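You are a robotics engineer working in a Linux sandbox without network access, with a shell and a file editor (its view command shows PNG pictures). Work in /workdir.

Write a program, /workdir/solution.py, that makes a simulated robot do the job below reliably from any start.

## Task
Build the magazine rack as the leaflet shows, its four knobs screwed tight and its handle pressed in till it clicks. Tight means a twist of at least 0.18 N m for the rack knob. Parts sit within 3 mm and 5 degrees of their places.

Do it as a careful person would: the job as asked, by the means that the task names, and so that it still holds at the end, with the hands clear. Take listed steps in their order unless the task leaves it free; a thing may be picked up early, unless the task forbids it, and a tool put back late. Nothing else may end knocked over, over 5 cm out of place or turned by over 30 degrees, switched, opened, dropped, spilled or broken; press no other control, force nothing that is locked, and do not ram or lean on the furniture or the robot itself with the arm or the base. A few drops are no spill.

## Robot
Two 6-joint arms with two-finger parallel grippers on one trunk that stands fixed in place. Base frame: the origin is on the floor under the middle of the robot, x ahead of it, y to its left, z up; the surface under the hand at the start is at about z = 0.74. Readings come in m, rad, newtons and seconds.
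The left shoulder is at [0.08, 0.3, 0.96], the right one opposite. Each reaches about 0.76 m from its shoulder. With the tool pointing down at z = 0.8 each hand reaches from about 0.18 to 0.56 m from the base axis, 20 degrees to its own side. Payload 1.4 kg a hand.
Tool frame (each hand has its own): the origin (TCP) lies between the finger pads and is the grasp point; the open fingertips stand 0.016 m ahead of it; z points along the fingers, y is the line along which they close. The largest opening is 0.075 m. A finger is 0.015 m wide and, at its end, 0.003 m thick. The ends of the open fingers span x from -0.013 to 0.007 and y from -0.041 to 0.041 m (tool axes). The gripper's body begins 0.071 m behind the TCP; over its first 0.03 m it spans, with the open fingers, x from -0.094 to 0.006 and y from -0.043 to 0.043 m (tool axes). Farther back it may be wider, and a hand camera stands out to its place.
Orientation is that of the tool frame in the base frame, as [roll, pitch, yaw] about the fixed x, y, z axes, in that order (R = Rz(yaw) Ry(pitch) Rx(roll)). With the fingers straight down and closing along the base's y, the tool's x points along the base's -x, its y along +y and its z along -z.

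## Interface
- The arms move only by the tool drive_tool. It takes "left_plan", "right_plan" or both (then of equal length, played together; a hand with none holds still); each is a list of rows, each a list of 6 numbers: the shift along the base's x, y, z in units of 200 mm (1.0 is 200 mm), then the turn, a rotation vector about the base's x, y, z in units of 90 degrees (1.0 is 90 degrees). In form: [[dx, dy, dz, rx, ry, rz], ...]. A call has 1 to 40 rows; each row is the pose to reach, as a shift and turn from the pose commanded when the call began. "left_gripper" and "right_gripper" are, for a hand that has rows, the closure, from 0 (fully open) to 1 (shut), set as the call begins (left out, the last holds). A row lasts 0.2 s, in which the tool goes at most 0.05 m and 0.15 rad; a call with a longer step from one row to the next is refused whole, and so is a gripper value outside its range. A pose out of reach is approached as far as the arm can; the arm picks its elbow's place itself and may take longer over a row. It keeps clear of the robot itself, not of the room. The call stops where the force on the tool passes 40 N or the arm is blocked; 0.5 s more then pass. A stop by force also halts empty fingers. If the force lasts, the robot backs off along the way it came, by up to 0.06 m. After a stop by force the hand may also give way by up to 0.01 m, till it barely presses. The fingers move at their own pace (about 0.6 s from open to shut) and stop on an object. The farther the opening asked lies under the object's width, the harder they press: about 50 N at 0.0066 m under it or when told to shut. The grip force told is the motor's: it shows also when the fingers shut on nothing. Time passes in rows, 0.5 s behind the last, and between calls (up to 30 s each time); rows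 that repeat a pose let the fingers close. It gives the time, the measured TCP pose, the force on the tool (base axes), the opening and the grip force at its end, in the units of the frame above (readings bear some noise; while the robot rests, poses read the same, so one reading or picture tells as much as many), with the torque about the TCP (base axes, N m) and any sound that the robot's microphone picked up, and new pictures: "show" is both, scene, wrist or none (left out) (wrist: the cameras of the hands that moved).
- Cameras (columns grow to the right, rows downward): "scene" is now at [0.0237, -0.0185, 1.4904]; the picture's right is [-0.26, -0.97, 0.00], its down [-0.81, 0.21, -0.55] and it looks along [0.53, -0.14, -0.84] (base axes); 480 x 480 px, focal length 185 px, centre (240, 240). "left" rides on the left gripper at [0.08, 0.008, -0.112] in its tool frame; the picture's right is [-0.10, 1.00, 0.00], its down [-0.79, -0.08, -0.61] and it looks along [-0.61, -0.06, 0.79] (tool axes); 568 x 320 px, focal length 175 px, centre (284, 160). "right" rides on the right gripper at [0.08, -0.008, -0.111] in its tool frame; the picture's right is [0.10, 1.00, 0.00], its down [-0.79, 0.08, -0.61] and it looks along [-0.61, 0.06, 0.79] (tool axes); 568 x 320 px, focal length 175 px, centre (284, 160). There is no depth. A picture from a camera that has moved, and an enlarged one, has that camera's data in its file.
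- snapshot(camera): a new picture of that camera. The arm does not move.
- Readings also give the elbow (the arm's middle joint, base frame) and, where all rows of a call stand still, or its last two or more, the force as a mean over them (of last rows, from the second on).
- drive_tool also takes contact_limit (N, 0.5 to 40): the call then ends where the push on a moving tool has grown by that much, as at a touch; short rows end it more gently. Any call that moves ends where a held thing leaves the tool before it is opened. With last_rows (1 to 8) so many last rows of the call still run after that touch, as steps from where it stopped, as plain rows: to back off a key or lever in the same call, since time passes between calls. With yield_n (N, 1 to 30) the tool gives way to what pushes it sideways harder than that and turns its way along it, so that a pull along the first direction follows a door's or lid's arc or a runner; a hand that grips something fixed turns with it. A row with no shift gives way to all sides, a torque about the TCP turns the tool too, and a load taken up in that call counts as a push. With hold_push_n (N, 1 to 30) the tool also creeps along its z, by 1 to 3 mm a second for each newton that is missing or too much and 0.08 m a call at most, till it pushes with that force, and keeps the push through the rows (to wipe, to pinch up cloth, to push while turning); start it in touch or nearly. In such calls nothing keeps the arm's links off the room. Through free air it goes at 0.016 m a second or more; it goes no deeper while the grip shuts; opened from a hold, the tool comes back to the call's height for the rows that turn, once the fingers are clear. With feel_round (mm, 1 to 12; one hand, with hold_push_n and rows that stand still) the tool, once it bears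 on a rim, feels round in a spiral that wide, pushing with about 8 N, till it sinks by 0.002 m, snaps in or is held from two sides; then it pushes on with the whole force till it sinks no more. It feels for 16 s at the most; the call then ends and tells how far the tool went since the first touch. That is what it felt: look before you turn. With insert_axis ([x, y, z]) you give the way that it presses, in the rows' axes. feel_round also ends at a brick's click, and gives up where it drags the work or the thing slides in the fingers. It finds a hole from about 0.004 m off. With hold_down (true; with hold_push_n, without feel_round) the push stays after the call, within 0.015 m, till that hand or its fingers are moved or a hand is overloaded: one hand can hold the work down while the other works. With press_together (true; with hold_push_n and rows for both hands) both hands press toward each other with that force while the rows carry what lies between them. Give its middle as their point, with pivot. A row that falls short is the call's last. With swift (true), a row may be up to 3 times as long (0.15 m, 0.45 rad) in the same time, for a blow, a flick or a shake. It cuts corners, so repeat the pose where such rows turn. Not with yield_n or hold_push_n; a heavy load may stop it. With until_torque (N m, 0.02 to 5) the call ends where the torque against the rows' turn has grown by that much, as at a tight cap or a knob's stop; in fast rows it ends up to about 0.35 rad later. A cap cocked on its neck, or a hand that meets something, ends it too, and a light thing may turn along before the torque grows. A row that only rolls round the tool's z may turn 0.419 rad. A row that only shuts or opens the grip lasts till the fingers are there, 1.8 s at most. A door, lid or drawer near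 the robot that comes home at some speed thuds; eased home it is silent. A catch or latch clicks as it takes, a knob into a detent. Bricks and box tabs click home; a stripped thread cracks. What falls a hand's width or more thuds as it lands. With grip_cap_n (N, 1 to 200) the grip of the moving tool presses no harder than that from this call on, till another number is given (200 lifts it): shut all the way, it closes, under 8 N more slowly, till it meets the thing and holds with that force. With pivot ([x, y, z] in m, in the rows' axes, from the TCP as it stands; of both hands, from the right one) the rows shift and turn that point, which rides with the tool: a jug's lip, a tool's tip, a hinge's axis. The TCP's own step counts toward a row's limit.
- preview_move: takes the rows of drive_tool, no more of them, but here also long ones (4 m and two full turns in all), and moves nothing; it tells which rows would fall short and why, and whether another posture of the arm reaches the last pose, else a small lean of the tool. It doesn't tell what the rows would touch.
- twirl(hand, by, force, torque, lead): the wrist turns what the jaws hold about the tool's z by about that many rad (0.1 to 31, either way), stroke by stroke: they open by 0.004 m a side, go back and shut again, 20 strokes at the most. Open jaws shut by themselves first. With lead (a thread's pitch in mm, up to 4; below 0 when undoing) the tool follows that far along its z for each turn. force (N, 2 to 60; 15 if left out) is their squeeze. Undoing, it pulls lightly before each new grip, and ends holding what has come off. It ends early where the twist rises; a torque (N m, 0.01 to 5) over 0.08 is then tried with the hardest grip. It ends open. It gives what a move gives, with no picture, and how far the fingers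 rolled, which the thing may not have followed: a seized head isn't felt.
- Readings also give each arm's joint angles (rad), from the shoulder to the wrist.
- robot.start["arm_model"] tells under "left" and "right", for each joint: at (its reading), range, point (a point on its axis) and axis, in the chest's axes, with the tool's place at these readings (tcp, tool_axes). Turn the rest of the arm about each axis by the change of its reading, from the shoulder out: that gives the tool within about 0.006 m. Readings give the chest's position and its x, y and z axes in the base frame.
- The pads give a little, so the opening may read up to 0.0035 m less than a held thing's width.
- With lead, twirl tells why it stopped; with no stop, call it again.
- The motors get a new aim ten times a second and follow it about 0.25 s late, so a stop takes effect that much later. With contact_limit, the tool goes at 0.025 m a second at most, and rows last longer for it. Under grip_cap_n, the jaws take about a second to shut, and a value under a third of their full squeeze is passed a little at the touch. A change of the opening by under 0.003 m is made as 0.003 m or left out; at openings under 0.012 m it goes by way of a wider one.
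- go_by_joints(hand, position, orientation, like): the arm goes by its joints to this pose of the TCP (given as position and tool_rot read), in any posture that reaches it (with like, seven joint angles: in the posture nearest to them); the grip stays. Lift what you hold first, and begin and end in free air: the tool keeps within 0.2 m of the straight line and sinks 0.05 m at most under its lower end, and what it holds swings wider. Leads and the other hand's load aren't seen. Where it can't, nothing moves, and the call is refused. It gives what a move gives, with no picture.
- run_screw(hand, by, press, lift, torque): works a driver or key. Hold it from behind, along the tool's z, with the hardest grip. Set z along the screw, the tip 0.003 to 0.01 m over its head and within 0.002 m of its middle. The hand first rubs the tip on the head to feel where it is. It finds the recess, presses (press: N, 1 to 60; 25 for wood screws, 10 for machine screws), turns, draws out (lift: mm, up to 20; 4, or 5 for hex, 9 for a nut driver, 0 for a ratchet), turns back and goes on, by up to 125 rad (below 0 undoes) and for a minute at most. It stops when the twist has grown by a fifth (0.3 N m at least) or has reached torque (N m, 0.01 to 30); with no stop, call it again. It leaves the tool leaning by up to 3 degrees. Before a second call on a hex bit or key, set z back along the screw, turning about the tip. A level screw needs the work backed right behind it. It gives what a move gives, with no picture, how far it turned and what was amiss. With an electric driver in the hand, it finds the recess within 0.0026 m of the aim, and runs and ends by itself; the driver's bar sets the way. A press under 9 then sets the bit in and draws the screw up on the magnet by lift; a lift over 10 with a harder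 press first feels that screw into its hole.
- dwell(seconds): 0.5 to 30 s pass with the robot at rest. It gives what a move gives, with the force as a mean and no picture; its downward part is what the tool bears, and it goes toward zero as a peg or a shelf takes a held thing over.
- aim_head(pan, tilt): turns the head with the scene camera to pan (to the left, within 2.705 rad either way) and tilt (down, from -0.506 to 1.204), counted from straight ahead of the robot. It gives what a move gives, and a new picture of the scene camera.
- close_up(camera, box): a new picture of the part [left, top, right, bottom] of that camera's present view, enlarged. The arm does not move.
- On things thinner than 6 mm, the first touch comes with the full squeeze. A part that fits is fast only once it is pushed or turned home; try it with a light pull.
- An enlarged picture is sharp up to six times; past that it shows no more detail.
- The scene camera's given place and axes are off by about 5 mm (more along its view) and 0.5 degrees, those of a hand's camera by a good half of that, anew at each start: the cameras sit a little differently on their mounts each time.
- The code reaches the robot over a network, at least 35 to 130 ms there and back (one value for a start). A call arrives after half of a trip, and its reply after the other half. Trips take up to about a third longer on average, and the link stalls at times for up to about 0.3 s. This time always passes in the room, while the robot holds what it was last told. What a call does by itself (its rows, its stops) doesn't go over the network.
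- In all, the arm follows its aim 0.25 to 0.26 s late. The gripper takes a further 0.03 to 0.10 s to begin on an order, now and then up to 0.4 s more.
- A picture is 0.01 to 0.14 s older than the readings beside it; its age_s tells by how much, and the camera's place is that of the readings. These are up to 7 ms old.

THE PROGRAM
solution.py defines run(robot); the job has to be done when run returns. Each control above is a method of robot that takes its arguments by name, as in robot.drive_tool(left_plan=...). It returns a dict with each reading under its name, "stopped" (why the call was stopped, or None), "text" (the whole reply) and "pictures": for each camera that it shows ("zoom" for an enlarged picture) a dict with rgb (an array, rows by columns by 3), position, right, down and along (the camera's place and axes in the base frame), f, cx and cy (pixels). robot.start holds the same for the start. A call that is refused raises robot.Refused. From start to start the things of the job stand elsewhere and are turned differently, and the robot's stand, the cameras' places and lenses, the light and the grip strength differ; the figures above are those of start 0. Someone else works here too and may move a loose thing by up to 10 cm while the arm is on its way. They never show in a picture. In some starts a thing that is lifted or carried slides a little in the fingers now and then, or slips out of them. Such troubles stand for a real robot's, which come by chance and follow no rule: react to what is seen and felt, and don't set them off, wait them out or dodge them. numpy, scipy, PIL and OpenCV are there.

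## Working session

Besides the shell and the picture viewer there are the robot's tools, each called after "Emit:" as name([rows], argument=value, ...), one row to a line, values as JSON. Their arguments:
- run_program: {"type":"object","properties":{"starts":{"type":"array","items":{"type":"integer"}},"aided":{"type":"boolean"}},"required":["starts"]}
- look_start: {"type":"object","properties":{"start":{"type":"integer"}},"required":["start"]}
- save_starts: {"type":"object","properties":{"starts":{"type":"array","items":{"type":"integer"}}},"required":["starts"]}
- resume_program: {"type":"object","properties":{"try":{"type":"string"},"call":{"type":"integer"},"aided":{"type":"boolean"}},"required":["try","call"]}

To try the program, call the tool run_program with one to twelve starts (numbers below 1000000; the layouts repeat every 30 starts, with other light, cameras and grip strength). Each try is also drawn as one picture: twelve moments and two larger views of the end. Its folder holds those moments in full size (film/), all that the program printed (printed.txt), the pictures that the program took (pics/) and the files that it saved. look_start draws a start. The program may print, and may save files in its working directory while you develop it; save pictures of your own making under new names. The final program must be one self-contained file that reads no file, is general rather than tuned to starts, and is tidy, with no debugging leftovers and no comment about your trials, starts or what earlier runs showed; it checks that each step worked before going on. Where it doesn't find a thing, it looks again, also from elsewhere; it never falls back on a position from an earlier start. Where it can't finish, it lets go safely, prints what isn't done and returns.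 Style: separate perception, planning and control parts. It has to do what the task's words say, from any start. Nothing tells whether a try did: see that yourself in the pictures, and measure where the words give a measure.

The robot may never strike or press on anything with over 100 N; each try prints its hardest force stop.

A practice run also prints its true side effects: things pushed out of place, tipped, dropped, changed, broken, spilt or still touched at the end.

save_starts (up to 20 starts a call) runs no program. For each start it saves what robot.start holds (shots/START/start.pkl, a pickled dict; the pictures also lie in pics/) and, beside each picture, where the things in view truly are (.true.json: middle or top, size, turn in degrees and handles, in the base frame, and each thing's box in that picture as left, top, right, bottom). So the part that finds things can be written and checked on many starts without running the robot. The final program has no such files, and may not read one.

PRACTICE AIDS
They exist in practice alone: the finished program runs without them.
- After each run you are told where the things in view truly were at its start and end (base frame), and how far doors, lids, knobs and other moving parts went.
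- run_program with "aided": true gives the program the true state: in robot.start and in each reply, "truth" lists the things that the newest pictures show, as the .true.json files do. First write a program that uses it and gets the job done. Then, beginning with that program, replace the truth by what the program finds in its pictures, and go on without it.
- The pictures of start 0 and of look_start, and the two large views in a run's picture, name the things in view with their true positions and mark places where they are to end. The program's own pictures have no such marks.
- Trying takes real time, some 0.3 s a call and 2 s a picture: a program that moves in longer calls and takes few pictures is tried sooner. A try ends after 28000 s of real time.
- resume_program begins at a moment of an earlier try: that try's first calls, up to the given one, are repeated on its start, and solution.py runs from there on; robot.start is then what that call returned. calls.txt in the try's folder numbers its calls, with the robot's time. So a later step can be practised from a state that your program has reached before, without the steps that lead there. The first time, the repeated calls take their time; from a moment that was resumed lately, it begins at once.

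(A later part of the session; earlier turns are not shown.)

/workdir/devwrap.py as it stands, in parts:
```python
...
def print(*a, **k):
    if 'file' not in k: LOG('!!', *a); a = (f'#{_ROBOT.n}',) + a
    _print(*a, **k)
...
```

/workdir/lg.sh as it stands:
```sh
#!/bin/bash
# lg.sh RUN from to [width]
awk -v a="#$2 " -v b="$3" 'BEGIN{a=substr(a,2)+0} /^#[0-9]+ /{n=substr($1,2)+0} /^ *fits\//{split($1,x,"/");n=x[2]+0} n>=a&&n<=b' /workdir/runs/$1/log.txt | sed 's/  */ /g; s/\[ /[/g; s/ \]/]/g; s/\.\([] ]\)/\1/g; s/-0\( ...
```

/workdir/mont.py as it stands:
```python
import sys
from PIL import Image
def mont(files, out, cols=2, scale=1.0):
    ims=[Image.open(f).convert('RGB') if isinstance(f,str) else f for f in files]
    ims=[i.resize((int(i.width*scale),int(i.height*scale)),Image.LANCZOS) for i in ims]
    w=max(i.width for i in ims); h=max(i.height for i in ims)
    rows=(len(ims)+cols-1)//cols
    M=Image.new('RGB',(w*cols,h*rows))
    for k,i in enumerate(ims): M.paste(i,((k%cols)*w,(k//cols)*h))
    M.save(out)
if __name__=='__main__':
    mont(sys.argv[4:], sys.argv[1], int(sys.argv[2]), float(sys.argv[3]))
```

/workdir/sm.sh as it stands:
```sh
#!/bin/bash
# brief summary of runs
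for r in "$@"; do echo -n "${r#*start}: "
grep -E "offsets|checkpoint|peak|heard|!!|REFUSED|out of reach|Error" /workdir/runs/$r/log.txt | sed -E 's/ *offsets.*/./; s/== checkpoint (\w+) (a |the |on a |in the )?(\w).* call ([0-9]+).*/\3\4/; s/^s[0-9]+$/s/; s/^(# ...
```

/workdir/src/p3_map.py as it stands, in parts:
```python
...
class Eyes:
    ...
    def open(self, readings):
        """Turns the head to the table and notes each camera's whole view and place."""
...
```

Emit:
run_program(starts=[30,31,32,33,34,6,37,16,17,18,19,45], aided=true)

```text
start 30: the program ran to its end; ended at 1293 s after 1086 calls; force stops 0; side effects: none; picture: runs/021_start30/film.png
truly, at the start (base frame, m): magazine rack base middle [0.455, -0.1, 0.823], turned -90.0 degrees; spindle middle [0.506, 0.286, 0.817], turned -128.0 degrees; spindle middle [0.476, 0.248, 0.817], turned -128.0 degrees; spindle middle [0.447, 0.211, 0.817], turned -128.0 degrees; spindle middle [0.417, 0.173, 0.817], turned -128.0 degrees; spindle middle [0.553, 0.249, 0.817], turned -128.0 degrees; spindle middle [0.523, 0.211, 0.817], turned -128.0 degrees; spindle middle [0.494, 0.173, 0.817], turned -128.0 degrees; spindle middle [0.464, 0.136, 0.817], turned -128.0 degrees; rack rail middle [0.422, -0.305, 0.75], turned 1.0 degrees; rack rail middle [0.471, -0.379, 0.75], turned 0.0 degrees; rack knob middle [0.304, 0.178, 0.751], turned 12.0 degrees; rack knob middle [0.298, 0.074, 0.751], turned 49.0 degrees; rack knob middle [0.309, -0.1, 0.751], turned 73.0 degrees; rack knob middle [0.619, -0.15, 0.751], turned -166.0 degrees; rack handle middle [0.509, -0.458, 0.861], turned -8.0 degrees
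truly, at the end (base frame, m): magazine rack base middle [0.333, -0.052, 0.823], turned -93.0 degrees; spindle middle [0.271, -0.13, 0.818], turned 132.0 degrees; spindle middle [0.274, -0.076, 0.818], turned -168.0 degrees; spindle middle [0.396, 0.025, 0.818], turned -123.0 degrees; spindle middle [0.39, -0.083, 0.818], turned -108.0 degrees; spindle middle [0.28, 0.032, 0.818], turned 162.0 degrees; spindle middle [0.277, -0.022, 0.818], turned -63.0 degrees; spindle middle [0.393, -0.029, 0.818], turned -63.0 degrees; spindle middle [0.387, -0.136, 0.818], turned -169.0 degrees; rack rail middle [0.392, -0.055, 0.887], turned 86.0 degrees; rack rail middle [0.276, -0.049, 0.887], turned 87.0 degrees; rack knob middle [0.399, 0.079, 0.908], turned 32.0 degrees; rack knob middle [0.283, 0.086, 0.908], turned -154.0 degrees; rack knob middle [0.268, -0.184, 0.908], turned 122.0 degrees; rack knob middle [0.384, -0.19, 0.908], turned -55.0 degrees; rack handle middle [0.333, -0.052, 0.864], turned 87.0 degrees
#446 Trouble while trying to set a rail: the rail is no longer where it was.
#579 Trouble while trying to set a rail: the rail does not go in.

start 31: the program ran to its end; ended at 1303 s after 935 calls; force stops 0; side effects: none; picture: runs/021_start31/film.png
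truly, at the start (base frame, m): magazine rack base middle [0.505, 0.0, 0.823], turned -90.0 degrees; spindle middle [0.352, 0.365, 0.817], turned -53.0 degrees; spindle middle [0.381, 0.327, 0.817], turned -53.0 degrees; spindle middle [0.41, 0.288, 0.817], turned -53.0 degrees; spindle middle [0.439, 0.25, 0.817], turned -53.0 degrees; spindle middle [0.399, 0.401, 0.817], turned -53.0 degrees; spindle middle [0.428, 0.363, 0.817], turned -53.0 degrees; spindle middle [0.457, 0.325, 0.817], turned -53.0 degrees; spindle middle [0.486, 0.287, 0.817], turned -53.0 degrees; rack rail middle [0.504, -0.213, 0.75], turned 7.0 degrees; rack rail middle [0.507, -0.274, 0.75], turned 1.0 degrees; rack knob middle [0.347, 0.147, 0.751], turned -140.0 degrees; rack knob middle [0.386, -0.032, 0.751], turned 174.0 degrees; rack knob middle [0.347, -0.099, 0.751], turned 83.0 degrees; rack knob middle [0.679, -0.066, 0.751], turned 96.0 degrees; rack handle middle [0.52, -0.348, 0.861], turned 1.0 degrees
truly, at the end (base frame, m): magazine rack base middle [0.382, -0.001, 0.823], turned -91.0 degrees; spindle middle [0.324, -0.026, 0.818], turned -92.0 degrees; spindle middle [0.322, -0.08, 0.818], turned -106.0 degrees; spindle middle [0.439, -0.029, 0.818], turned -47.0 degrees; spindle middle [0.438, -0.083, 0.818], turned -77.0 degrees; spindle middle [0.326, 0.082, 0.818], turned -151.0 degrees; spindle middle [0.325, 0.028, 0.818], turned -46.0 degrees; spindle middle [0.442, 0.079, 0.818], turned -122.0 degrees; spindle middle [0.441, 0.025, 0.818], turned -46.0 degrees; rack rail middle [0.44, -0.002, 0.887], turned 88.0 degrees; rack rail middle [0.325, 0.0, 0.887], turned 89.0 degrees; rack knob middle [0.327, 0.136, 0.908], turned -74.0 degrees; rack knob middle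 [0.321, -0.134, 0.908], turned -103.0 degrees; rack knob middle [0.443, 0.133, 0.908], turned -148.0 degrees; rack knob middle [0.437, -0.137, 0.908], turned 178.0 degrees; rack handle middle [0.382, -0.001, 0.864], turned 89.0 degrees

start 32: the program ran to its end; ended at 1300 s after 918 calls; force stops 0; side effects: none; picture: runs/021_start32/film.png
truly, at the start (base frame, m): magazine rack base middle [0.569, 0.012, 0.823], turned -84.0 degrees; spindle middle [0.455, 0.385, 0.817], turned -122.0 degrees; spindle middle [0.429, 0.345, 0.817], turned -122.0 degrees; spindle middle [0.403, 0.304, 0.817], turned -125.0 degrees; spindle middle [0.378, 0.264, 0.817], turned -122.0 degrees; spindle middle [0.505, 0.353, 0.817], turned -122.0 degrees; spindle middle [0.48, 0.313, 0.817], turned -122.0 degrees; spindle middle [0.454, 0.272, 0.817], turned -122.0 degrees; spindle middle [0.428, 0.232, 0.817], turned -122.0 degrees; rack rail middle [0.459, -0.191, 0.75], turned -2.0 degrees; rack rail middle [0.468, -0.271, 0.75], turned -2.0 degrees; rack knob middle [0.422, -0.098, 0.751], turned 84.0 degrees; rack knob middle [0.395, -0.032, 0.751], turned 111.0 degrees; rack knob middle [0.336, 0.058, 0.751], turned -169.0 degrees; rack knob middle [0.369, -0.098, 0.751], turned -89.0 degrees; rack handle middle [0.486, -0.381, 0.861], turned 21.0 degrees
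truly, at the end (base frame, m): magazine rack base middle [0.346, 0.009, 0.823], turned -91.0 degrees; spindle middle [0.286, -0.071, 0.818], turned 134.0 degrees; spindle middle [0.287, -0.017, 0.818], turned -166.0 degrees; spindle middle [0.405, 0.089, 0.818], turned -123.0 degrees; spindle middle [0.403, -0.019, 0.818], turned -46.0 degrees; spindle middle [0.288, 0.037, 0.818], turned -166.0 degrees; spindle middle [0.289, 0.091, 0.818], turned 149.0 degrees; spindle middle [0.404, 0.035, 0.818], turned -61.0 degrees; spindle middle [0.402, -0.073, 0.818], turned 179.0 degrees; rack rail middle [0.404, 0.008, 0.887], turned 89.0 degrees; rack rail middle [0.288, 0.01, 0.887], turned 89.0 degrees; rack knob middle [0.401, -0.126, 0.908], turned 136.0 degrees; rack knob middle [0.406, 0.143, 0.908], turned 81.0 degrees; rack knob middle [0.29, 0.145, 0.908], turned -141.0 degrees; rack knob middle [0.285, -0.125, 0.908], turned -20.0 degrees; rack handle middle [0.346, 0.009, 0.864], turned 89.0 degrees
#81 Trouble while trying to place the base: the knob is no longer where it was.

start 33: the program ran to its end; ended at 1340 s after 926 calls; force stops 0; side effects: none; picture: runs/021_start33/film.png
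truly, at the start (base frame, m): magazine rack base middle [0.509, -0.018, 0.823], turned 96.0 degrees; spindle middle [0.465, 0.395, 0.817], turned -65.0 degrees; spindle middle [0.485, 0.351, 0.817], turned -65.0 degrees; spindle middle [0.506, 0.308, 0.817], turned -65.0 degrees; spindle middle [0.527, 0.265, 0.817], turned -65.0 degrees; spindle middle [0.519, 0.421, 0.817], turned -65.0 degrees; spindle middle [0.54, 0.377, 0.817], turned -65.0 degrees; spindle middle [0.56, 0.334, 0.817], turned -65.0 degrees; spindle middle [0.581, 0.291, 0.817], turned -65.0 degrees; rack rail middle [0.495, -0.215, 0.75], turned 0.0 degrees; rack rail middle [0.501, -0.314, 0.75], turned 2.0 degrees; rack knob middle [0.461, 0.183, 0.751], turned -155.0 degrees; rack knob middle [0.321, 0.181, 0.751], turned 29.0 degrees; rack knob middle [0.365, 0.043, 0.751], turned 81.0 degrees; rack knob middle [0.378, -0.058, 0.751], turned -60.0 degrees; rack handle middle [0.436, -0.385, 0.861], turned 2.0 degrees
truly, at the end (base frame, m): magazine rack base middle [0.374, 0.001, 0.823], turned 89.0 degrees; spindle middle [0.433, 0.082, 0.818], turned -166.0 degrees; spindle middle [0.432, 0.028, 0.818], turned -46.0 degrees; spindle middle [0.432, -0.026, 0.818], turned -45.0 degrees; spindle middle [0.431, -0.08, 0.818], turned -76.0 degrees; spindle middle [0.315, -0.079, 0.818], turned 120.0 degrees; spindle middle [0.316, -0.025, 0.818], turned -91.0 degrees; spindle middle [0.316, 0.029, 0.818], turned -150.0 degrees; spindle middle [0.317, 0.083, 0.818], turned -136.0 degrees; rack rail middle [0.432, 0.001, 0.887], turned 89.0 degrees; rack rail middle [0.316, 0.001, 0.887], turned 89.0 degrees; rack knob middle [0.317, 0.137, 0.908], turned -175.0 degrees; rack knob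 middle [0.433, 0.136, 0.908], turned 53.0 degrees; rack knob middle [0.314, -0.133, 0.908], turned 63.0 degrees; rack knob middle [0.43, -0.134, 0.908], turned -7.0 degrees; rack handle middle [0.374, 0.001, 0.864], turned 89.0 degrees

start 34: the program ran to its end; ended at 1258 s after 921 calls; force stops 0; side effects: none; picture: runs/021_start34/film.png
truly, at the start (base frame, m): magazine rack base middle [0.564, 0.092, 0.823], turned 17.0 degrees; spindle middle [0.431, 0.412, 0.817], turned -67.0 degrees; spindle middle [0.45, 0.368, 0.817], turned -67.0 degrees; spindle middle [0.469, 0.324, 0.817], turned -67.0 degrees; spindle middle [0.488, 0.28, 0.817], turned -67.0 degrees; spindle middle [0.486, 0.436, 0.817], turned -67.0 degrees; spindle middle [0.505, 0.392, 0.817], turned -67.0 degrees; spindle middle [0.524, 0.348, 0.817], turned -67.0 degrees; spindle middle [0.543, 0.304, 0.817], turned -67.0 degrees; rack rail middle [0.561, -0.159, 0.75], turned -10.0 degrees; rack rail middle [0.565, -0.242, 0.75], turned -2.0 degrees; rack knob middle [0.61, 0.289, 0.751], turned -93.0 degrees; rack knob middle [0.359, 0.356, 0.751], turned 88.0 degrees; rack knob middle [0.542, -0.088, 0.751], turned -89.0 degrees; rack knob middle [0.4, -0.086, 0.751], turned -68.0 degrees; rack handle middle [0.492, -0.347, 0.862], turned 16.0 degrees
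truly, at the end (base frame, m): magazine rack base middle [0.42, 0.062, 0.823], turned 91.0 degrees; spindle middle [0.363, 0.033, 0.818], turned -103.0 degrees; spindle middle [0.365, -0.021, 0.818], turned -104.0 degrees; spindle middle [0.478, 0.09, 0.818], turned -44.0 degrees; spindle middle [0.48, -0.018, 0.818], turned -74.0 degrees; spindle middle [0.361, 0.141, 0.818], turned -179.0 degrees; spindle middle [0.362, 0.087, 0.818], turned -43.0 degrees; spindle middle [0.476, 0.144, 0.818], turned -119.0 degrees; spindle middle [0.479, 0.036, 0.818], turned -44.0 degrees; rack rail middle [0.479, 0.064, 0.887], turned 92.0 degrees; rack rail middle [0.363, 0.061, 0.887], turned 91.0 degrees; rack knob middle [0.359, 0.195, 0.908], turned -98.0 degrees; rack knob middle [0.475, 0.198, 0.908], turned 85.0 degrees; rack knob middle [0.366, -0.075, 0.908], turned -138.0 degrees; rack knob middle [0.482, -0.072, 0.908], turned 15.0 degrees; rack handle middle [0.42, 0.062, 0.864], turned 91.0 degrees

start 6: the program ran to its end; ended at 1253 s after 959 calls; force stops 0; side effects: none; picture: runs/021_start6/film.png
truly, at the start (base frame, m): magazine rack base middle [0.483, 0.046, 0.823], turned -69.0 degrees; spindle middle [0.399, 0.438, 0.817], turned -76.0 degrees; spindle middle [0.411, 0.391, 0.817], turned -76.0 degrees; spindle middle [0.423, 0.345, 0.817], turned -76.0 degrees; spindle middle [0.435, 0.298, 0.817], turned -76.0 degrees; spindle middle [0.457, 0.453, 0.817], turned -76.0 degrees; spindle middle [0.469, 0.406, 0.817], turned -76.0 degrees; spindle middle [0.481, 0.36, 0.817], turned -76.0 degrees; spindle middle [0.493, 0.313, 0.817], turned -76.0 degrees; rack rail middle [0.413, -0.166, 0.75], turned -3.0 degrees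; rack rail middle [0.453, -0.219, 0.75], turned 0.0 degrees; rack knob middle [0.299, 0.282, 0.751], turned -142.0 degrees; rack knob middle [0.284, 0.346, 0.751], turned 125.0 degrees; rack knob middle [0.313, -0.018, 0.751], turned 19.0 degrees; rack knob middle [0.285, 0.181, 0.751], turned 101.0 degrees; rack handle middle [0.459, -0.345, 0.861], turned 27.0 degrees
truly, at the end (base frame, m): magazine rack base middle [0.33, 0.043, 0.823], turned -93.0 degrees; spindle middle [0.271, 0.019, 0.818], turned -108.0 degrees; spindle middle [0.268, -0.035, 0.818], turned -123.0 degrees; spindle middle [0.389, 0.067, 0.818], turned -48.0 degrees; spindle middle [0.384, -0.041, 0.818], turned -123.0 degrees; spindle middle [0.276, 0.126, 0.818], turned 177.0 degrees; spindle middle [0.273, 0.072, 0.818], turned -47.0 degrees; spindle middle [0.392, 0.121, 0.818], turned -123.0 degrees; spindle middle [0.386, 0.013, 0.818], turned -47.0 degrees; rack rail middle [0.272, 0.045, 0.887], turned 87.0 degrees; rack rail middle [0.387, 0.04, 0.887], turned 87.0 degrees; rack knob middle [0.394, 0.175, 0.908], turned -146.0 degrees; rack knob middle [0.278, 0.181, 0.908], turned 117.0 degrees; rack knob middle [0.265, -0.089, 0.908], turned 35.0 degrees; rack knob middle [0.381, -0.095, 0.908], turned 18.0 degrees; rack handle middle [0.33, 0.043, 0.864], turned 87.0 degrees
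#33 Trouble while trying to place the base: the knob is no longer where it was.
#480 Trouble while trying to screw a knob tight: the knob slipped out of the fingers.
#795 Trouble while trying to screw a knob tight: the knob slipped out of the fingers.

start 37: the program ran to its end; ended at 1252 s after 951 calls; force stops 0; side effects: none; picture: runs/021_start37/film.png
truly, at the start (base frame, m): magazine rack base middle [0.495, -0.099, 0.823], turned -103.0 degrees; spindle middle [0.405, 0.272, 0.817], turned -59.0 degrees; spindle middle [0.43, 0.231, 0.817], turned -59.0 degrees; spindle middle [0.454, 0.189, 0.817], turned -59.0 degrees; spindle middle [0.479, 0.148, 0.817], turned -59.0 degrees; spindle middle [0.457, 0.303, 0.817], turned -59.0 degrees; spindle middle [0.481, 0.261, 0.817], turned -59.0 degrees; spindle middle [0.506, 0.22, 0.817], turned -59.0 degrees; spindle middle [0.53, 0.179, 0.817], turned -59.0 degrees; rack rail middle [0.55, -0.333, 0.75], turned 1.0 degrees; rack rail middle [0.428, -0.385, 0.75], turned -2.0 degrees; rack knob middle [0.33, 0.076, 0.751], turned -119.0 degrees; rack knob middle [0.297, 0.176, 0.751], turned 47.0 degrees; rack knob middle [0.284, -0.021, 0.751], turned 93.0 degrees; rack knob middle [0.342, -0.023, 0.751], turned -79.0 degrees; rack handle middle [0.534, -0.458, 0.861], turned -5.0 degrees
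truly, at the end (base frame, m): magazine rack base middle [0.332, -0.003, 0.823], turned -91.0 degrees; spindle middle [0.273, -0.083, 0.818], turned -166.0 degrees; spindle middle [0.391, 0.023, 0.818], turned -46.0 degrees; spindle middle [0.39, -0.031, 0.818], turned -46.0 degrees; spindle middle [0.389, -0.085, 0.818], turned -106.0 degrees; spindle middle [0.276, 0.079, 0.818], turned -151.0 degrees; spindle middle [0.275, 0.025, 0.818], turned -46.0 degrees; spindle middle [0.274, -0.029, 0.818], turned -46.0 degrees; spindle middle [0.391, 0.077, 0.818], turned -121.0 degrees; rack rail middle [0.39, -0.004, 0.887], turned 89.0 degrees; rack rail middle [0.274, -0.002, 0.887], turned 89.0 degrees; rack knob middle [0.277, 0.133, 0.908], turned -80.0 degrees; rack knob middle [0.393, 0.131, 0.908], turned -6.0 degrees; rack knob middle [0.272, -0.137, 0.908], turned 129.0 degrees; rack knob middle [0.388, -0.139, 0.908], turned -42.0 degrees; rack handle middle [0.332, -0.003, 0.864], turned 89.0 degrees

start 16: the program ran to its end; ended at 1028 s after 749 calls; force stops 0; side effects: rack knob on the floor; picture: runs/021_start16/film.png
truly, at the start (base frame, m): magazine rack base middle [0.499, 0.007, 0.823], turned 173.0 degrees; spindle middle [0.482, 0.318, 0.817], turned -102.0 degrees; spindle middle [0.472, 0.271, 0.817], turned -102.0 degrees; spindle middle [0.463, 0.224, 0.817], turned -102.0 degrees; spindle middle [0.453, 0.177, 0.817], turned -102.0 degrees; spindle middle [0.541, 0.306, 0.817], turned -102.0 degrees; spindle middle [0.531, 0.259, 0.817], turned -102.0 degrees; spindle middle [0.521, 0.212, 0.817], turned -102.0 degrees; spindle middle [0.511, 0.165, 0.817], turned -102.0 degrees; rack rail middle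 [0.561, -0.232, 0.75], turned 0.0 degrees; rack rail middle [0.473, -0.289, 0.75], turned 5.0 degrees; rack knob middle [0.338, 0.27, 0.751], turned -129.0 degrees; rack knob middle [0.39, 0.212, 0.751], turned 90.0 degrees; rack knob middle [0.43, -0.151, 0.751], turned 173.0 degrees; rack knob middle [0.393, 0.163, 0.751], turned -86.0 degrees; rack handle middle [0.525, -0.38, 0.861], turned -9.0 degrees
truly, at the end (base frame, m): magazine rack base middle [0.375, -0.032, 0.823], turned 91.0 degrees; spindle middle [0.318, -0.06, 0.818], turned -104.0 degrees; spindle middle [0.319, -0.114, 0.818], turned -103.0 degrees; spindle middle [0.432, -0.004, 0.818], turned -44.0 degrees; spindle middle [0.433, -0.058, 0.818], turned -43.0 degrees; spindle middle [0.316, 0.048, 0.818], turned 166.0 degrees; spindle middle [0.317, -0.006, 0.818], turned -59.0 degrees; spindle middle [0.431, 0.05, 0.818], turned -118.0 degrees; spindle middle [0.434, -0.112, 0.818], turned -164.0 degrees; rack rail middle [0.432, -0.03, 0.887], turned 91.0 degrees; rack rail middle [0.317, -0.033, 0.887], turned 91.0 degrees; rack knob middle [0.435, -0.166, 0.908], turned -123.0 degrees; rack knob middle [0.319, -0.168, 0.908], turned 160.0 degrees; rack knob middle [0.431, 0.104, 0.908], turned -76.0 degrees; rack handle middle [0.525, -0.38, 0.861], turned -9.0 degrees; handle holder middle [0.525, -0.38, 0.763], turned -9.0 degrees
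#415 Trouble while trying to screw a knob tight: the knob slipped out of the fingers.
#429 Trouble while trying to screw a knob tight: the fingers missed the knob.
#735 Trouble while trying to screw a knob tight: a part is missing.
#740 Trouble while trying to screw a knob tight: a part is missing.
#742 Trouble while trying to screw a knob tight: a part is missing.
#744 Trouble while trying to screw a knob tight: a part is missing.
#746 Trouble while trying to screw a knob tight: a part is missing.
#748 Trouble while trying to screw a knob tight: a part is missing.
#748 Not done: screw a knob tight
#748 Not done: press in the handle
#748 Not done: check the rack

start 17: the program ran to its end; ended at 1155 s after 894 calls; force stops 0; side effects: none; picture: runs/021_start17/film.png
truly, at the start (base frame, m): magazine rack base middle [0.535, -0.026, 0.823], turned -85.0 degrees; spindle middle [0.491, 0.424, 0.817], turned -113.0 degrees; spindle middle [0.472, 0.38, 0.817], turned -113.0 degrees; spindle middle [0.454, 0.336, 0.817], turned -113.0 degrees; spindle middle [0.435, 0.291, 0.817], turned -113.0 degrees; spindle middle [0.546, 0.4, 0.817], turned -113.0 degrees; spindle middle [0.528, 0.356, 0.817], turned -113.0 degrees; spindle middle [0.509, 0.312, 0.817], turned -113.0 degrees; spindle middle [0.49, 0.268, 0.817], turned -113.0 degrees; rack rail middle [0.504, -0.231, 0.75], turned 3.0 degrees; rack rail middle [0.495, -0.277, 0.75], turned 0.0 degrees; rack knob middle [0.539, 0.204, 0.751], turned 171.0 degrees; rack knob middle [0.343, 0.107, 0.751], turned -15.0 degrees; rack knob middle [0.413, 0.184, 0.751], turned 21.0 degrees; rack knob middle [0.38, -0.099, 0.751], turned -46.0 degrees; rack handle middle [0.443, -0.381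, 0.861], turned -8.0 degrees
truly, at the end (base frame, m): magazine rack base middle [0.37, 0.007, 0.823], turned -90.0 degrees; spindle middle [0.312, -0.074, 0.818], turned 135.0 degrees; spindle middle [0.312, -0.02, 0.818], turned -165.0 degrees; spindle middle [0.428, 0.088, 0.818], turned -120.0 degrees; spindle middle [0.428, -0.02, 0.818], turned -45.0 degrees; spindle middle [0.312, 0.088, 0.818], turned 165.0 degrees; spindle middle [0.312, 0.034, 0.818], turned -105.0 degrees; spindle middle [0.428, 0.034, 0.818], turned -60.0 degrees; spindle middle [0.428, -0.074, 0.818], turned -165.0 degrees; rack rail middle [0.428, 0.007, 0.887], turned 90.0 degrees; rack rail middle [0.313, 0.007, 0.887], turned 90.0 degrees; rack knob middle [0.428, 0.142, 0.908], turned 179.0 degrees; rack knob middle [0.312, -0.128, 0.908], turned -68.0 degrees; rack knob middle [0.312, 0.142, 0.908], turned 17.0 degrees; rack knob middle [0.428, -0.128, 0.908], turned -22.0 degrees; rack handle middle [0.37, 0.007, 0.864], turned 90.0 degrees
#33 Trouble while trying to place the base: the knob is no longer where it was.

start 18: the program ran to its end; ended at 1280 s after 926 calls; force stops 0; side effects: none; picture: runs/021_start18/film.png
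truly, at the start (base frame, m): magazine rack base middle [0.485, -0.064, 0.823], turned -93.0 degrees; spindle middle [0.35, 0.357, 0.817], turned -79.0 degrees; spindle middle [0.359, 0.31, 0.817], turned -79.0 degrees; spindle middle [0.368, 0.263, 0.817], turned -79.0 degrees; spindle middle [0.378, 0.216, 0.817], turned -79.0 degrees; spindle middle [0.408, 0.369, 0.817], turned -79.0 degrees; spindle middle [0.418, 0.322, 0.817], turned -79.0 degrees; spindle middle [0.427, 0.275, 0.817], turned -79.0 degrees; spindle middle [0.437, 0.228, 0.817], turned -79.0 degrees; rack rail middle [0.497, -0.284, 0.75], turned -1.0 degrees; rack rail middle [0.446, -0.354, 0.75], turned 1.0 degrees; rack knob middle [0.348, 0.129, 0.751], turned -123.0 degrees; rack knob middle [0.326, 0.045, 0.751], turned -54.0 degrees; rack knob middle [0.339, -0.06, 0.751], turned -90.0 degrees; rack knob middle [0.309, -0.134, 0.751], turned -59.0 degrees; rack handle middle [0.429, -0.457, 0.861], turned -20.0 degrees
truly, at the end (base frame, m): magazine rack base middle [0.342, -0.001, 0.823], turned -91.0 degrees; spindle middle [0.284, -0.027, 0.818], turned -106.0 degrees; spindle middle [0.283, -0.081, 0.818], turned -106.0 degrees; spindle middle [0.401, 0.025, 0.818], turned -46.0 degrees; spindle middle [0.399, -0.083, 0.818], turned -106.0 degrees; spindle middle [0.286, 0.081, 0.818], turned 179.0 degrees; spindle middle [0.285, 0.027, 0.818], turned -46.0 degrees; spindle middle [0.401, 0.079, 0.818], turned -122.0 degrees; spindle middle [0.4, -0.029, 0.818], turned -46.0 degrees; rack rail middle [0.4, -0.002, 0.887], turned 89.0 degrees; rack rail middle [0.285, -0.001, 0.887], turned 89.0 degrees; rack knob middle [0.403, 0.133, 0.908], turned -103.0 degrees; rack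 knob middle [0.287, 0.135, 0.908], turned -16.0 degrees; rack knob middle [0.282, -0.135, 0.908], turned -52.0 degrees; rack knob middle [0.398, -0.137, 0.908], turned -37.0 degrees; rack handle middle [0.342, -0.001, 0.864], turned 89.0 degrees

start 19: the program ran to its end; ended at 1167 s after 884 calls; force stops 0; side effects: none; picture: runs/021_start19/film.png
truly, at the start (base frame, m): magazine rack base middle [0.485, 0.016, 0.823], turned -99.0 degrees; spindle middle [0.405, 0.378, 0.817], turned -68.0 degrees; spindle middle [0.423, 0.333, 0.817], turned -68.0 degrees; spindle middle [0.441, 0.289, 0.817], turned -68.0 degrees; spindle middle [0.459, 0.244, 0.817], turned -68.0 degrees; spindle middle [0.479, 0.356, 0.817], turned -68.0 degrees; spindle middle [0.497, 0.311, 0.817], turned -68.0 degrees; spindle middle [0.514, 0.267, 0.817], turned -68.0 degrees; rack rail middle [0.542, -0.21, 0.75], turned -180.0 degrees; rack rail middle [0.558, -0.264, 0.75], turned -2.0 degrees; rack knob middle [0.328, 0.151, 0.751], turned -4.0 degrees; rack knob middle [0.334, 0.064, 0.751], turned 63.0 degrees; rack knob middle [0.334, 0.235, 0.751], turned 144.0 degrees; rack knob middle [0.339, -0.179, 0.751], turned 112.0 degrees; rack handle middle [0.439, -0.395, 0.861], turned -28.0 degrees; handle holder middle [0.439, -0.395, 0.763], turned -28.0 degrees
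truly, at the end (base frame, m): magazine rack base middle [0.378, 0.014, 0.823], turned -91.0 degrees; spindle middle [0.32, -0.012, 0.818], turned -106.0 degrees; spindle middle [0.319, -0.066, 0.818], turned -105.0 degrees; spindle middle [0.436, 0.04, 0.818], turned -45.0 degrees; spindle middle [0.435, -0.068, 0.818], turned -76.0 degrees; spindle middle [0.321, 0.096, 0.818], turned -166.0 degrees; spindle middle [0.32, 0.042, 0.818], turned -46.0 degrees; spindle middle [0.437, 0.094, 0.818], turned -120.0 degrees; spindle middle [0.435, -0.014, 0.818], turned -45.0 degrees; rack rail middle [0.435, 0.013, 0.887], turned -91.0 degrees; rack rail middle [0.32, 0.016, 0.887], turned 89.0 degrees; rack knob middle [0.434, -0.121, 0.908], turned 124.0 degrees; rack knob middle [0.321, 0.15, 0.908], turned 99.0 degrees; rack knob middle [0.437, 0.149, 0.908], turned 137.0 degrees; rack knob middle [0.318, -0.12, 0.908], turned -137.0 degrees; rack handle middle [0.378, 0.014, 0.864], turned 89.0 degrees

start 45: the program ran to its end; ended at 1208 s after 892 calls; force stops 0; side effects: none; picture: runs/021_start45/film.png
truly, at the start (base frame, m): magazine rack base middle [0.529, 0.069, 0.823], turned 172.0 degrees; spindle middle [0.408, 0.41, 0.817], turned -87.0 degrees; spindle middle [0.411, 0.362, 0.817], turned -87.0 degrees; spindle middle [0.414, 0.315, 0.817], turned -87.0 degrees; spindle middle [0.416, 0.267, 0.817], turned -87.0 degrees; spindle middle [0.468, 0.414, 0.817], turned -87.0 degrees; spindle middle [0.471, 0.366, 0.817], turned -87.0 degrees; spindle middle [0.473, 0.318, 0.817], turned -87.0 degrees; spindle middle [0.476, 0.27, 0.817], turned -87.0 degrees; rack rail middle [0.46, -0.221, 0.75], turned 0.0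 degrees; rack rail middle [0.482, -0.271, 0.75], turned -3.0 degrees; rack knob middle [0.325, 0.31, 0.751], turned 95.0 degrees; rack knob middle [0.327, 0.211, 0.751], turned 5.0 degrees; rack knob middle [0.523, -0.07, 0.751], turned 174.0 degrees; rack knob middle [0.598, -0.098, 0.751], turned -20.0 degrees; rack handle middle [0.457, -0.37, 0.862], turned -11.0 degrees
truly, at the end (base frame, m): magazine rack base middle [0.38, -0.002, 0.823], turned 89.0 degrees; spindle middle [0.322, -0.027, 0.818], turned -106.0 degrees; spindle middle [0.32, -0.081, 0.818], turned -121.0 degrees; spindle middle [0.439, 0.024, 0.818], turned -46.0 degrees; spindle middle [0.436, -0.084, 0.818], turned -76.0 degrees; spindle middle [0.324, 0.081, 0.818], turned 164.0 degrees; spindle middle [0.323, 0.027, 0.818], turned -46.0 degrees; spindle middle [0.44, 0.078, 0.818], turned -122.0 degrees; spindle middle [0.438, -0.03, 0.818], turned -46.0 degrees; rack rail middle [0.438, -0.002, 0.887], turned 89.0 degrees; rack rail middle [0.323, -0.001, 0.887], turned 89.0 degrees; rack knob middle [0.326, 0.135, 0.908], turned 87.0 degrees; rack knob middle [0.442, 0.132, 0.908], turned -62.0 degrees; rack knob middle [0.319, -0.135, 0.908], turned 121.0 degrees; rack knob middle [0.435, -0.138, 0.908], turned 61.0 degrees; rack handle middle [0.38, -0.002, 0.864], turned 89.0 degrees
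```

```bash
cd /workdir; ./lg.sh 021_start16 406 440 250; cat v.py
```

```text
 fits/407 0.2s [(91, 101), (96, 99)] right hand[-0.3 0.9 -0.1 -0.4 0 0.2](0, 0) knob[-0.1 -0.1 0 0 0 0](44, 47)
#408 436s R 2r [-1.9 -2 -1.8 -0.4 0.5 -0.3] p[358.4 -426.4 801.6] F[-3.4 1.3 0.4] T[0.0, 0.01, 0.01] w39.7 g0 
#409 438s R 4r [-0.2 -0.6 -35.3 -0.2 0.1 -0.1] p[357.2 -427.1 766.9] F[0 -0.7 1.7] T[0.0, 0.03, 0.03] w39.7 g0 
 fits/411 0.2s [(94, 102), (71, 72)] right hand[0.4 1.3 -0.9 -0.5 0.1 0](0, 0) knob[0 0 0 0 0 0](45, 48)
#412 439s R 2r [0.3 -1.5 -6.2 -0.4 0 -0.2] p[357.5 -428.7 760.6] F[-0.1 -0.2 2] T[0.04, 0.04, 0.0] w39.7 g0 
#413 440s {right_gripper: 1.0} R 3r [0 0 0 0 0 0] p[357.5 -428.9 760.4] F[1.5 -0.1 1.5] T[0.08, 0.05, 0.01] w25.8 g54 
#414 442s R 4r [0 0 40 -0.1 0 0] p[357.3 -429.1 797.6] F[0.6 0.4 -2.6] T[0.04, -0.07, 0.02] w25.8 g54 
#415 446s R 24r [60.4 279.9 167 -1.6 0.8 135.6] p[320.9 -383 931.9] F[-0.8 -0.4 -1.4] T[0.02, 0.0, 0.02] w0.0 g42 STOP row 7 (right hand): the held thing left the tool; the commanded pose is now the measured one 
!! Trouble while trying to screw a knob tight: the knob slipped out of the fingers.
#416 451s L 21r [-327.1 237.1 9.2 -14.5 23 129.2] p[206.4 504.3 1036.7] F[1 2.3 2.6] T[0.01, -0.03, -0.05] w27.5 g0 
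#417 453s R 9r [-117.9 -120.6 109 -7.9 -13.6 -42.4] p[203.7 -505.5 1040.8] F[-0.9 0.4 -2.1] T[-0.06, -0.03, 0.04] w0.0 g41 
 fits/419 0.2s [(216, 232), (349, 371)] base[0.2 0.3 0 0 0 0](286, 303) handle stand[-0.6 0.4 0 0 0 -0.1](186, 201) spindle tray[-0.1 0.1 0 0 0 0](31, 32) knob[0.1 0 0 0 0 0](22, 23)
 fits/420 0.1s [(17, 23)] knob[-1 3 0 0 0 -0.2](17, 23)
#421 458s {right_gripper: 0.44} R 1r [0 0 0 0 0 0] p[203.7 -504.8 1040.9] F[0 -1.1 1.7] T[0.04, 0.0, 0.0] w41.8 g0 
#422 461s R 12r [84.4 196.9 -240.7 12.1 9 9.7] p[286.9 -306.2 800.1] F[0.3 -0.4 2] T[0.04, 0.03, 0.02] w41.8 g0 
 fits/424 0.2s [(68, 73), (96, 103)] right hand[-0.7 0.6 -0.5 -0.1 -0.2 0.1](0, 0) knob[0.6 -0.9 0 0 0 0](31, 39)
#425 462s R 4r [-1.3 0.1 -34.9 0.4 0.2 0] p[285.7 -306.9 765.7] F[0.5 0.5 2.4] T[0.02, 0.01, -0.02] w41.8 g0 
 fits/427 0.2s [(66, 74), (65, 79)] right hand[0 0.5 -0.2 -0.1 0 -0.2](0, 0) knob[0.6 -0.4 0 0 0 0](23, 38)
#428 464s R 2r [-0.1 -0.9 -5.1 0 0.1 -0.2] p[285.8 -307.9 761] F[0.5 0.5 1.4] T[0.01, 0.03, -0.02] w41.8 g0 
#429 466s {right_gripper: 1.0} R 3r [0 0 0 0 0 0] p[286 -307.8 760.9] F[-1.2 -0.5 0.7] T[0.01, -0.01, 0.01] w29.6 g54 
!! Trouble while trying to screw a knob tight: the fingers missed the knob.
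#430 467s R 5r [0.2 0.1 50.1 0 0 -0.1] p[285.7 -307.6 809.3] F[0.8 0.3 -3.6] T[0.0, -0.02, -0.02] w29.6 g54 
#431 470s R 12r [-82.5 -194.3 230.3 -12.1 -9.5 -9.6] p[202.9 -501.7 1038.9] F[0.6 -1.2 -2.5] T[-0.02, 0.02, 0.0] w29.6 g54 
 fits/433 0.3s [(219, 234), (354, 392)] base[0.2 0.2 0 0 0 0](287, 303) handle stand[-0.5 0.4 0 0 0 -0.1](184, 199) spindle tray[0 0.2 0 0 0 0](32, 32) knob[0.1 0 0 0 0 0](22, 24)
 fits/434 0.1s [(3, 23)] knob[-4.9 0.7 0 0 0 -0.1](3, 23)
#435 475s {right_gripper: 0.44} R 1r [0 0 0 0 0 0] p[204.2 -501.6 1039.7] F[-2.3 0.6 -2.2] T[-0.03, -0.02, 0.01] w41.8 g0 heard: thud, thud, thud
#436 482s R 24r [243.9 651.8 -88.6 -1.9 -24.9 99.1] p[447 148.1 953.1] F[-0.7 -2.4 0.3] T[-0.02, 0.06, -0.01] w41.8 g0 heard: thud, thud
#437 484s R 10r [-112.1 118.3 -149 -1.5 1 14.5] p[334.9 267.7 806.1] F[-0.5 -0.1 2.6] T[-0.06, 0.04, -0.02] w41.8 g0 
 fits/439 0.2s [(2, 7), (111, 116)] right hand[3.3 -0.7 0.3 0.2 0.7 -0.4](0, 0) knob[-1.1 -0.4 0 0 0 0](24, 26)
#440 486s R 2r [-0.1 5 1.8 0.8 -0.1 -0.1] p[335 273.2 806.3] F[-4.5 -7.9 0.7] T[-0.01, 0.02, 0.09] w41.8 g0 
"""v.py RUN N [scale] [panels]: restack a fit picture into pics/m.png"""
import cv2,sys,numpy as np
ims=[]
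for n in sys.argv[2].split(','):
    a=cv2.imread(f'runs/{sys.argv[1]}/fits/{n}.jpg'); W=a.shape[1]; ns=next(k for k in range(5) if (W-720*k)%852==0)
    ps=[cv2.resize(a[:,720*k:720*k+720],(480,480),interpolation=cv2.INTER_AREA) for k in range(ns)]+[a[:480,x:x+852] for x in range(720*ns,W,852)]
    if len(sys.argv)>4: ps=[ps[int(c)] for c in sys.argv[4] if int(c)<len(ps)]
    ims.append(np.hstack(ps))
W=max(i.shape[1] for i in ims); a=np.vstack([cv2.copyMakeBorder(i,0,0,0,W-i.shape[1],0) for i in ims]); s=float(sys.argv[3]) if len(sys.argv)>3 else .7
cv2.imwrite('pics/m.png',cv2.resize(a,None,fx=s,fy=s,interpolation=cv2.INTER_AREA))
```

```bash
cd /workdir && ./sm.sh $(ls runs | grep ^021)
```

```text
16: b79 ..s..s..s..s..s..s..s..s...r371 ...r404 ! ! <#435 thud, thud, thud> <#436 thud, thud> ..p.0 p.0 p.45 k532 ....p.43 k629 ...p.0 p.0 p.0 p.44 k735 ! ! ! ! ! ! ! ! ! 
17: ! b112 ..s..s..s..s..s.....s..s..s...r430 .....r473 ..p.46 k557 ..p.45 k641 ..p.0 p.43 k733 ..p.46 k823 ...<#879 snap> h883 r893 
18: b142 ..s..s..s..s..s..s...s..s...r435 ...r468 ..p.43 k558 ..p.0 p.0 p.44 k663 ..p.0 p.47 k763 ..p.0 p.0 p.0 p.43 k863 ...<#914 snap> h917 r925 
19: b102 ...s....s..s..s...s..s..s..s...r419 ...r454 ...p.46 k548 ..p.47 k626 ..p.0 p.46 k720 ....p.43 k815 ...<#869 snap> h873 r883 
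30: b121 ....s..s..s..s...s....s..s..s...r439 ! ..................! ...r611 ..p.43 k706 ...p.51 k795 ....p.0 p.47 k899 ....p.0 p.0 p.0 p.43 k1021 ...<#1073 snap> h1077 r1085 
31: b143 ..s..s..s..s..s..s..s..s...r446 ...r479 ..p.46 k569 .....p.0 p.46 k677 ..p.0 p.0 p.46 k775 ..p.0 p.0 p.45 k872 ...<#924 snap> h926 r934 
32: ! b156 ..s..s..s..s..s..s..s..s...r446 ...r481 ..p.49 k576 ..p.0 p.49 k665 ..p.0 p.0 p.44 k760 ..p.0 p.0 p.44 k857 ...<#907 snap> h909 r917 
33: b118 ..s..s..s..s..s..s..s..s...r409 .....r452 ....p.45 k552 ..p.0 p.0 p.44 k650 ..p.0 p.43 k744 ..p.0 p.0 p.0 p.0 p.46 k851 .....<#912 snap> h915 r925 
34: b106 ...s..s..s..s..s..s..s..s....r416 ...r450 ..p.0 p.0 <reach> p.47 k556 ..p.0 p.43 k646 ..p.0 p.0 p.43 k744 ....p.0 p.43 k854 ...<#907 snap> h910 r920 
37: b137 ..s..s..s..s..s...s....s..s....r452 ...r486 ..p.0 p.0 p.0 p.45 k586 ..p.0 p.0 p.5 k683 ....p.0 p.0 p.0 p.5 k801 ..p.0 p.44 k889 ...<#939 snap> h942 r950 
45: b104 ....s..s..s..s....s..s..s..s...r411 ...r444 ..p.45 k534 ....p.47 k636 ..p.43 k722 ....p.0 p.45 k824 ....<#880 snap> h883 r891 
6: ! b111 ...s...s..s..s..s..s..s...s...r428 ....r470 ! ...p.49 k585 ....p.0 p.47 k691 ..p.03 p.46 k784 ! ..p.1 p.46 k892 ...<#944 snap> h948 r958 
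```

```bash
cd /workdir && ./py v.py 021_start16 424,427 0.9
```

```text
(no output)
```

View /workdir/pics/m.png

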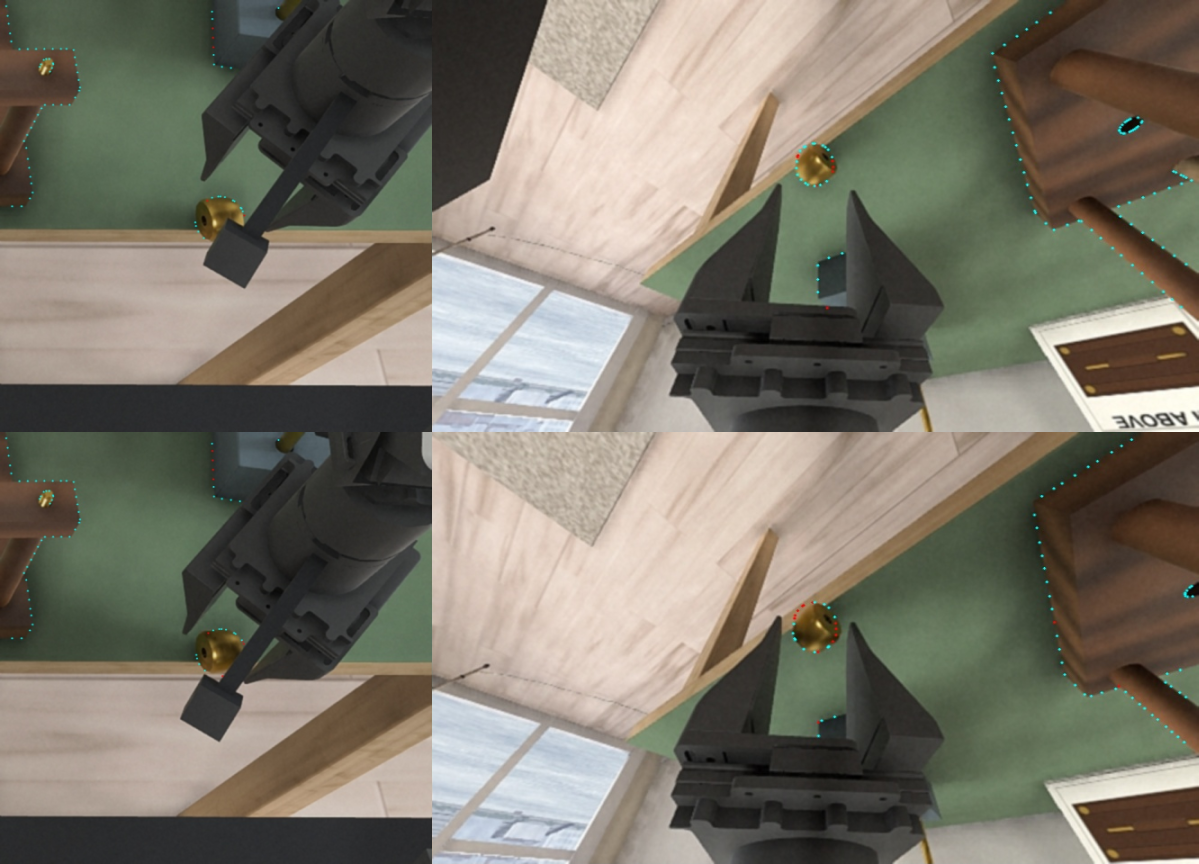

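```bash
cd /workdir && ls runs/021_start16/pics | wc -l; ls runs/021_start16/pics | sed -n '1,6p'; grep -n -E "^ *(418|419|420|423|406)\b" runs/021_start16/calls.txt | cut -c1-200; ls runs/021_start16
```

```text
736
000_left.json
000_left.png
000_right.json
000_right.png
000_scene.json
000_scene.png
406:406 434.8 s close_up
418:418 453.2 s close_up
419:419 453.3 s close_up
420:420 453.9 s close_up
423:423 460.8 s close_up
calls.txt
film
film.png
fits
log.txt
pics
printed.txt
solution.py
state_113.pkl
state_145.pkl
state_176.pkl
state_207.pkl
state_238.pkl
state_269.pkl
state_29.pkl
state_301.pkl
state_333.pkl
state_371.pkl
state_4.pkl
state_404.pkl
state_532.pkl
state_629.pkl
state_735.pkl
state_79.pkl
```

```bash
cd /workdir && cat > pic.py <<'E'
"""pic.py RUN call -> file of the picture taken by that call"""
import sys,glob
def pic(run,call):
    n=0
    for l in open(f'/workdir/runs/{run}/calls.txt'):
        w=l.split()
        if w and w[0].isdigit() and w[3] in('close_up','snapshot','aim_head'):
            n+=1
            if int(w[0])==call: return glob.glob(f'/workdir/runs/{run}/pics/{n:03d}_*.png')[0]
if __name__=='__main__': print(*[pic(sys.argv[1],int(c)) for c in sys.argv[2:]])
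E
ls runs/021_start16/pics | sed -n '7,16p'; ./py pic.py 021_start16 420 406 410 419; ./py mont.py pics/m.png 4 0.7 $(./py pic.py 021_start16 420 406 410 419)
```

```text
001_scene.json
001_scene.png
006_zoom.json
006_zoom.png
007_zoom.json
007_zoom.png
008_zoom.json
008_zoom.png
009_zoom.json
009_zoom.pngTraceback (most recent call last):
  File "/workdir/pic.py", line 10, in <module>
    if __name__=='__main__': print(*[pic(sys.argv[1],int(c)) for c in sys.argv[2:]])
                                     ~~~^^^^^^^^^^^^^^^^^^^^
  File "/workdir/pic.py", line 9, in pic
    if int(w[0])==call: return glob.glob(f'/workdir/runs/{run}/pics/{n:03d}_*.png')[0]
                               ~~~~~~~~~~~~~~~~~~~~~~~~~~~~~~~~~~~~~~~~~~~~~~~~~~~~^^^
IndexError: list index out of range
Traceback (most recent call last):
  File "/workdir/pic.py", line 10, in <module>
    if __name__=='__main__': print(*[pic(sys.argv[1],int(c)) for c in sys.argv[2:]])
                                     ~~~^^^^^^^^^^^^^^^^^^^^
  File "/workdir/pic.py", line 9, in pic
    if int(w[0])==call: return glob.glob(f'/workdir/runs/{run}/pics/{n:03d}_*.png')[0]
                               ~~~~~~~~~~~~~~~~~~~~~~~~~~~~~~~~~~~~~~~~~~~~~~~~~~~~^^^
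IndexError: list index out of range
Traceback (most recent call last):
  File "/workdir/mont.py", line 12, in <module>
    mont(sys.argv[4:], sys.argv[1], int(sys.argv[2]), float(sys.argv[3]))
    ~~~~^^^^^^^^^^^^^^^^^^^^^^^^^^^^^^^^^^^^^^^^^^^^^^^^^^^^^^^^^^^^^^^^^
  File "/workdir/mont.py", line 6, in mont
    w=max(i.width for i in ims); h=max(i.height for i in ims)
ValueError: max() iterable argument is empty
```

View /workdir/pics/m.png

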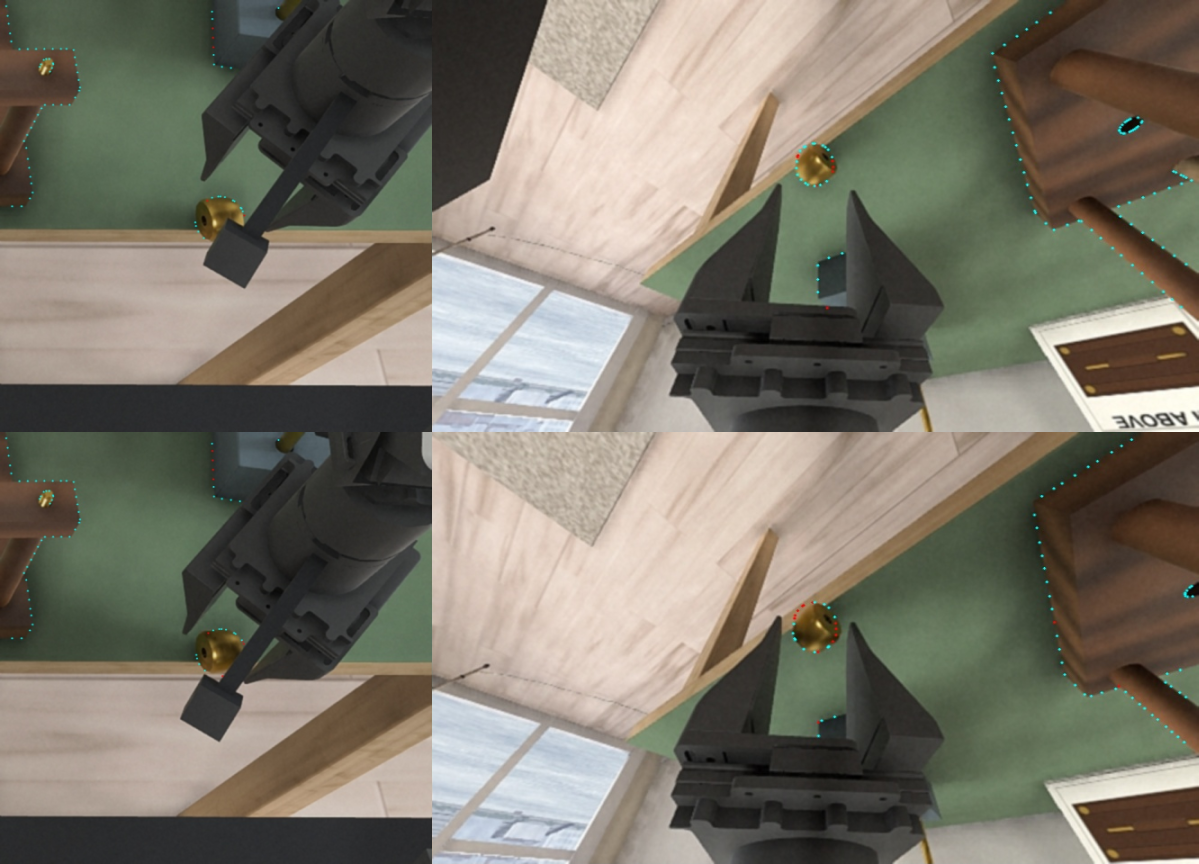

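```bash
cd /workdir && rm pic.py; P=runs/021_start16/pics; ./lg.sh 021_start16 445 470 100 | grep -E "fits|offs|touch" | cut -c1-70; cat > crop.py <<'E'
"""crop.py file:cx,cy,half ... -> pics/m.png"""
import sys,cv2,numpy as np
ims=[]
for a in sys.argv[1:]:
    f,c=a.split(':'); x,y,h=map(int,c.split(',')); im=cv2.getRectSubPix(cv2.imread(f),(2*h,2*h),(x,y)); ims.append(cv2.resize(im,(320,320),interpolation=cv2.INTER_CUBIC))
while len(ims)%4: ims.append(ims[0]*0)
cv2.imwrite('pics/m.png',np.vstack([np.hstack(ims[i:i+4]) for i in range(0,len(ims),4)]))
E
./py crop.py $P/420_zoom.png:240,240,50 $P/406_zoom.png:240,240,50 $P/458_zoom.png:284,160,90 $P/459_zoom.png:284,160,150
```

```text
 fits/448 0.1s [(173, 218)] right hand[-0.2 0 0.5 0 0.1 -0.1](8, 22)
 fits/450 0.1s [(181, 227)] right hand[0.2 -0.9 -1.9 0.3 0 0](11, 22)
 touch [-0.4 1.2 1.5 1.3 -0.2 -0.5]
 fits/452 0.1s [(256, 300)] left hand[-0.4 -0.6 0.4 0.1 0 -0.1](0, 0)
 fits/457 0.6s [(174, 184), (99, 122), (262, 300), (180, 218)] left ha
 fits/462 0.6s [(164, 180), (109, 131), (243, 280), (176, 213)] left h
 offsets [-0.2 -0.1 15.1] 0.4
 fits/467 0.7s [(161, 178), (105, 128), (215, 250), (176, 211)] left h
 offsets [0.3 -0.3 6] 0.1[ WARN:0@0.009] global loadsave.cpp:275 findDecoder imread_('runs/021_start16/pics/420_zoom.png'): can't open/read file: check file path/integrity
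bash:  5744 Segmentation fault         ./py crop.py $P/420_zoom.png:240,240,50 $P/406_zoom.png:240,240,50 $P/458_zoom.png:284,160,90 $P/459_zoom.png:284,160,150
```

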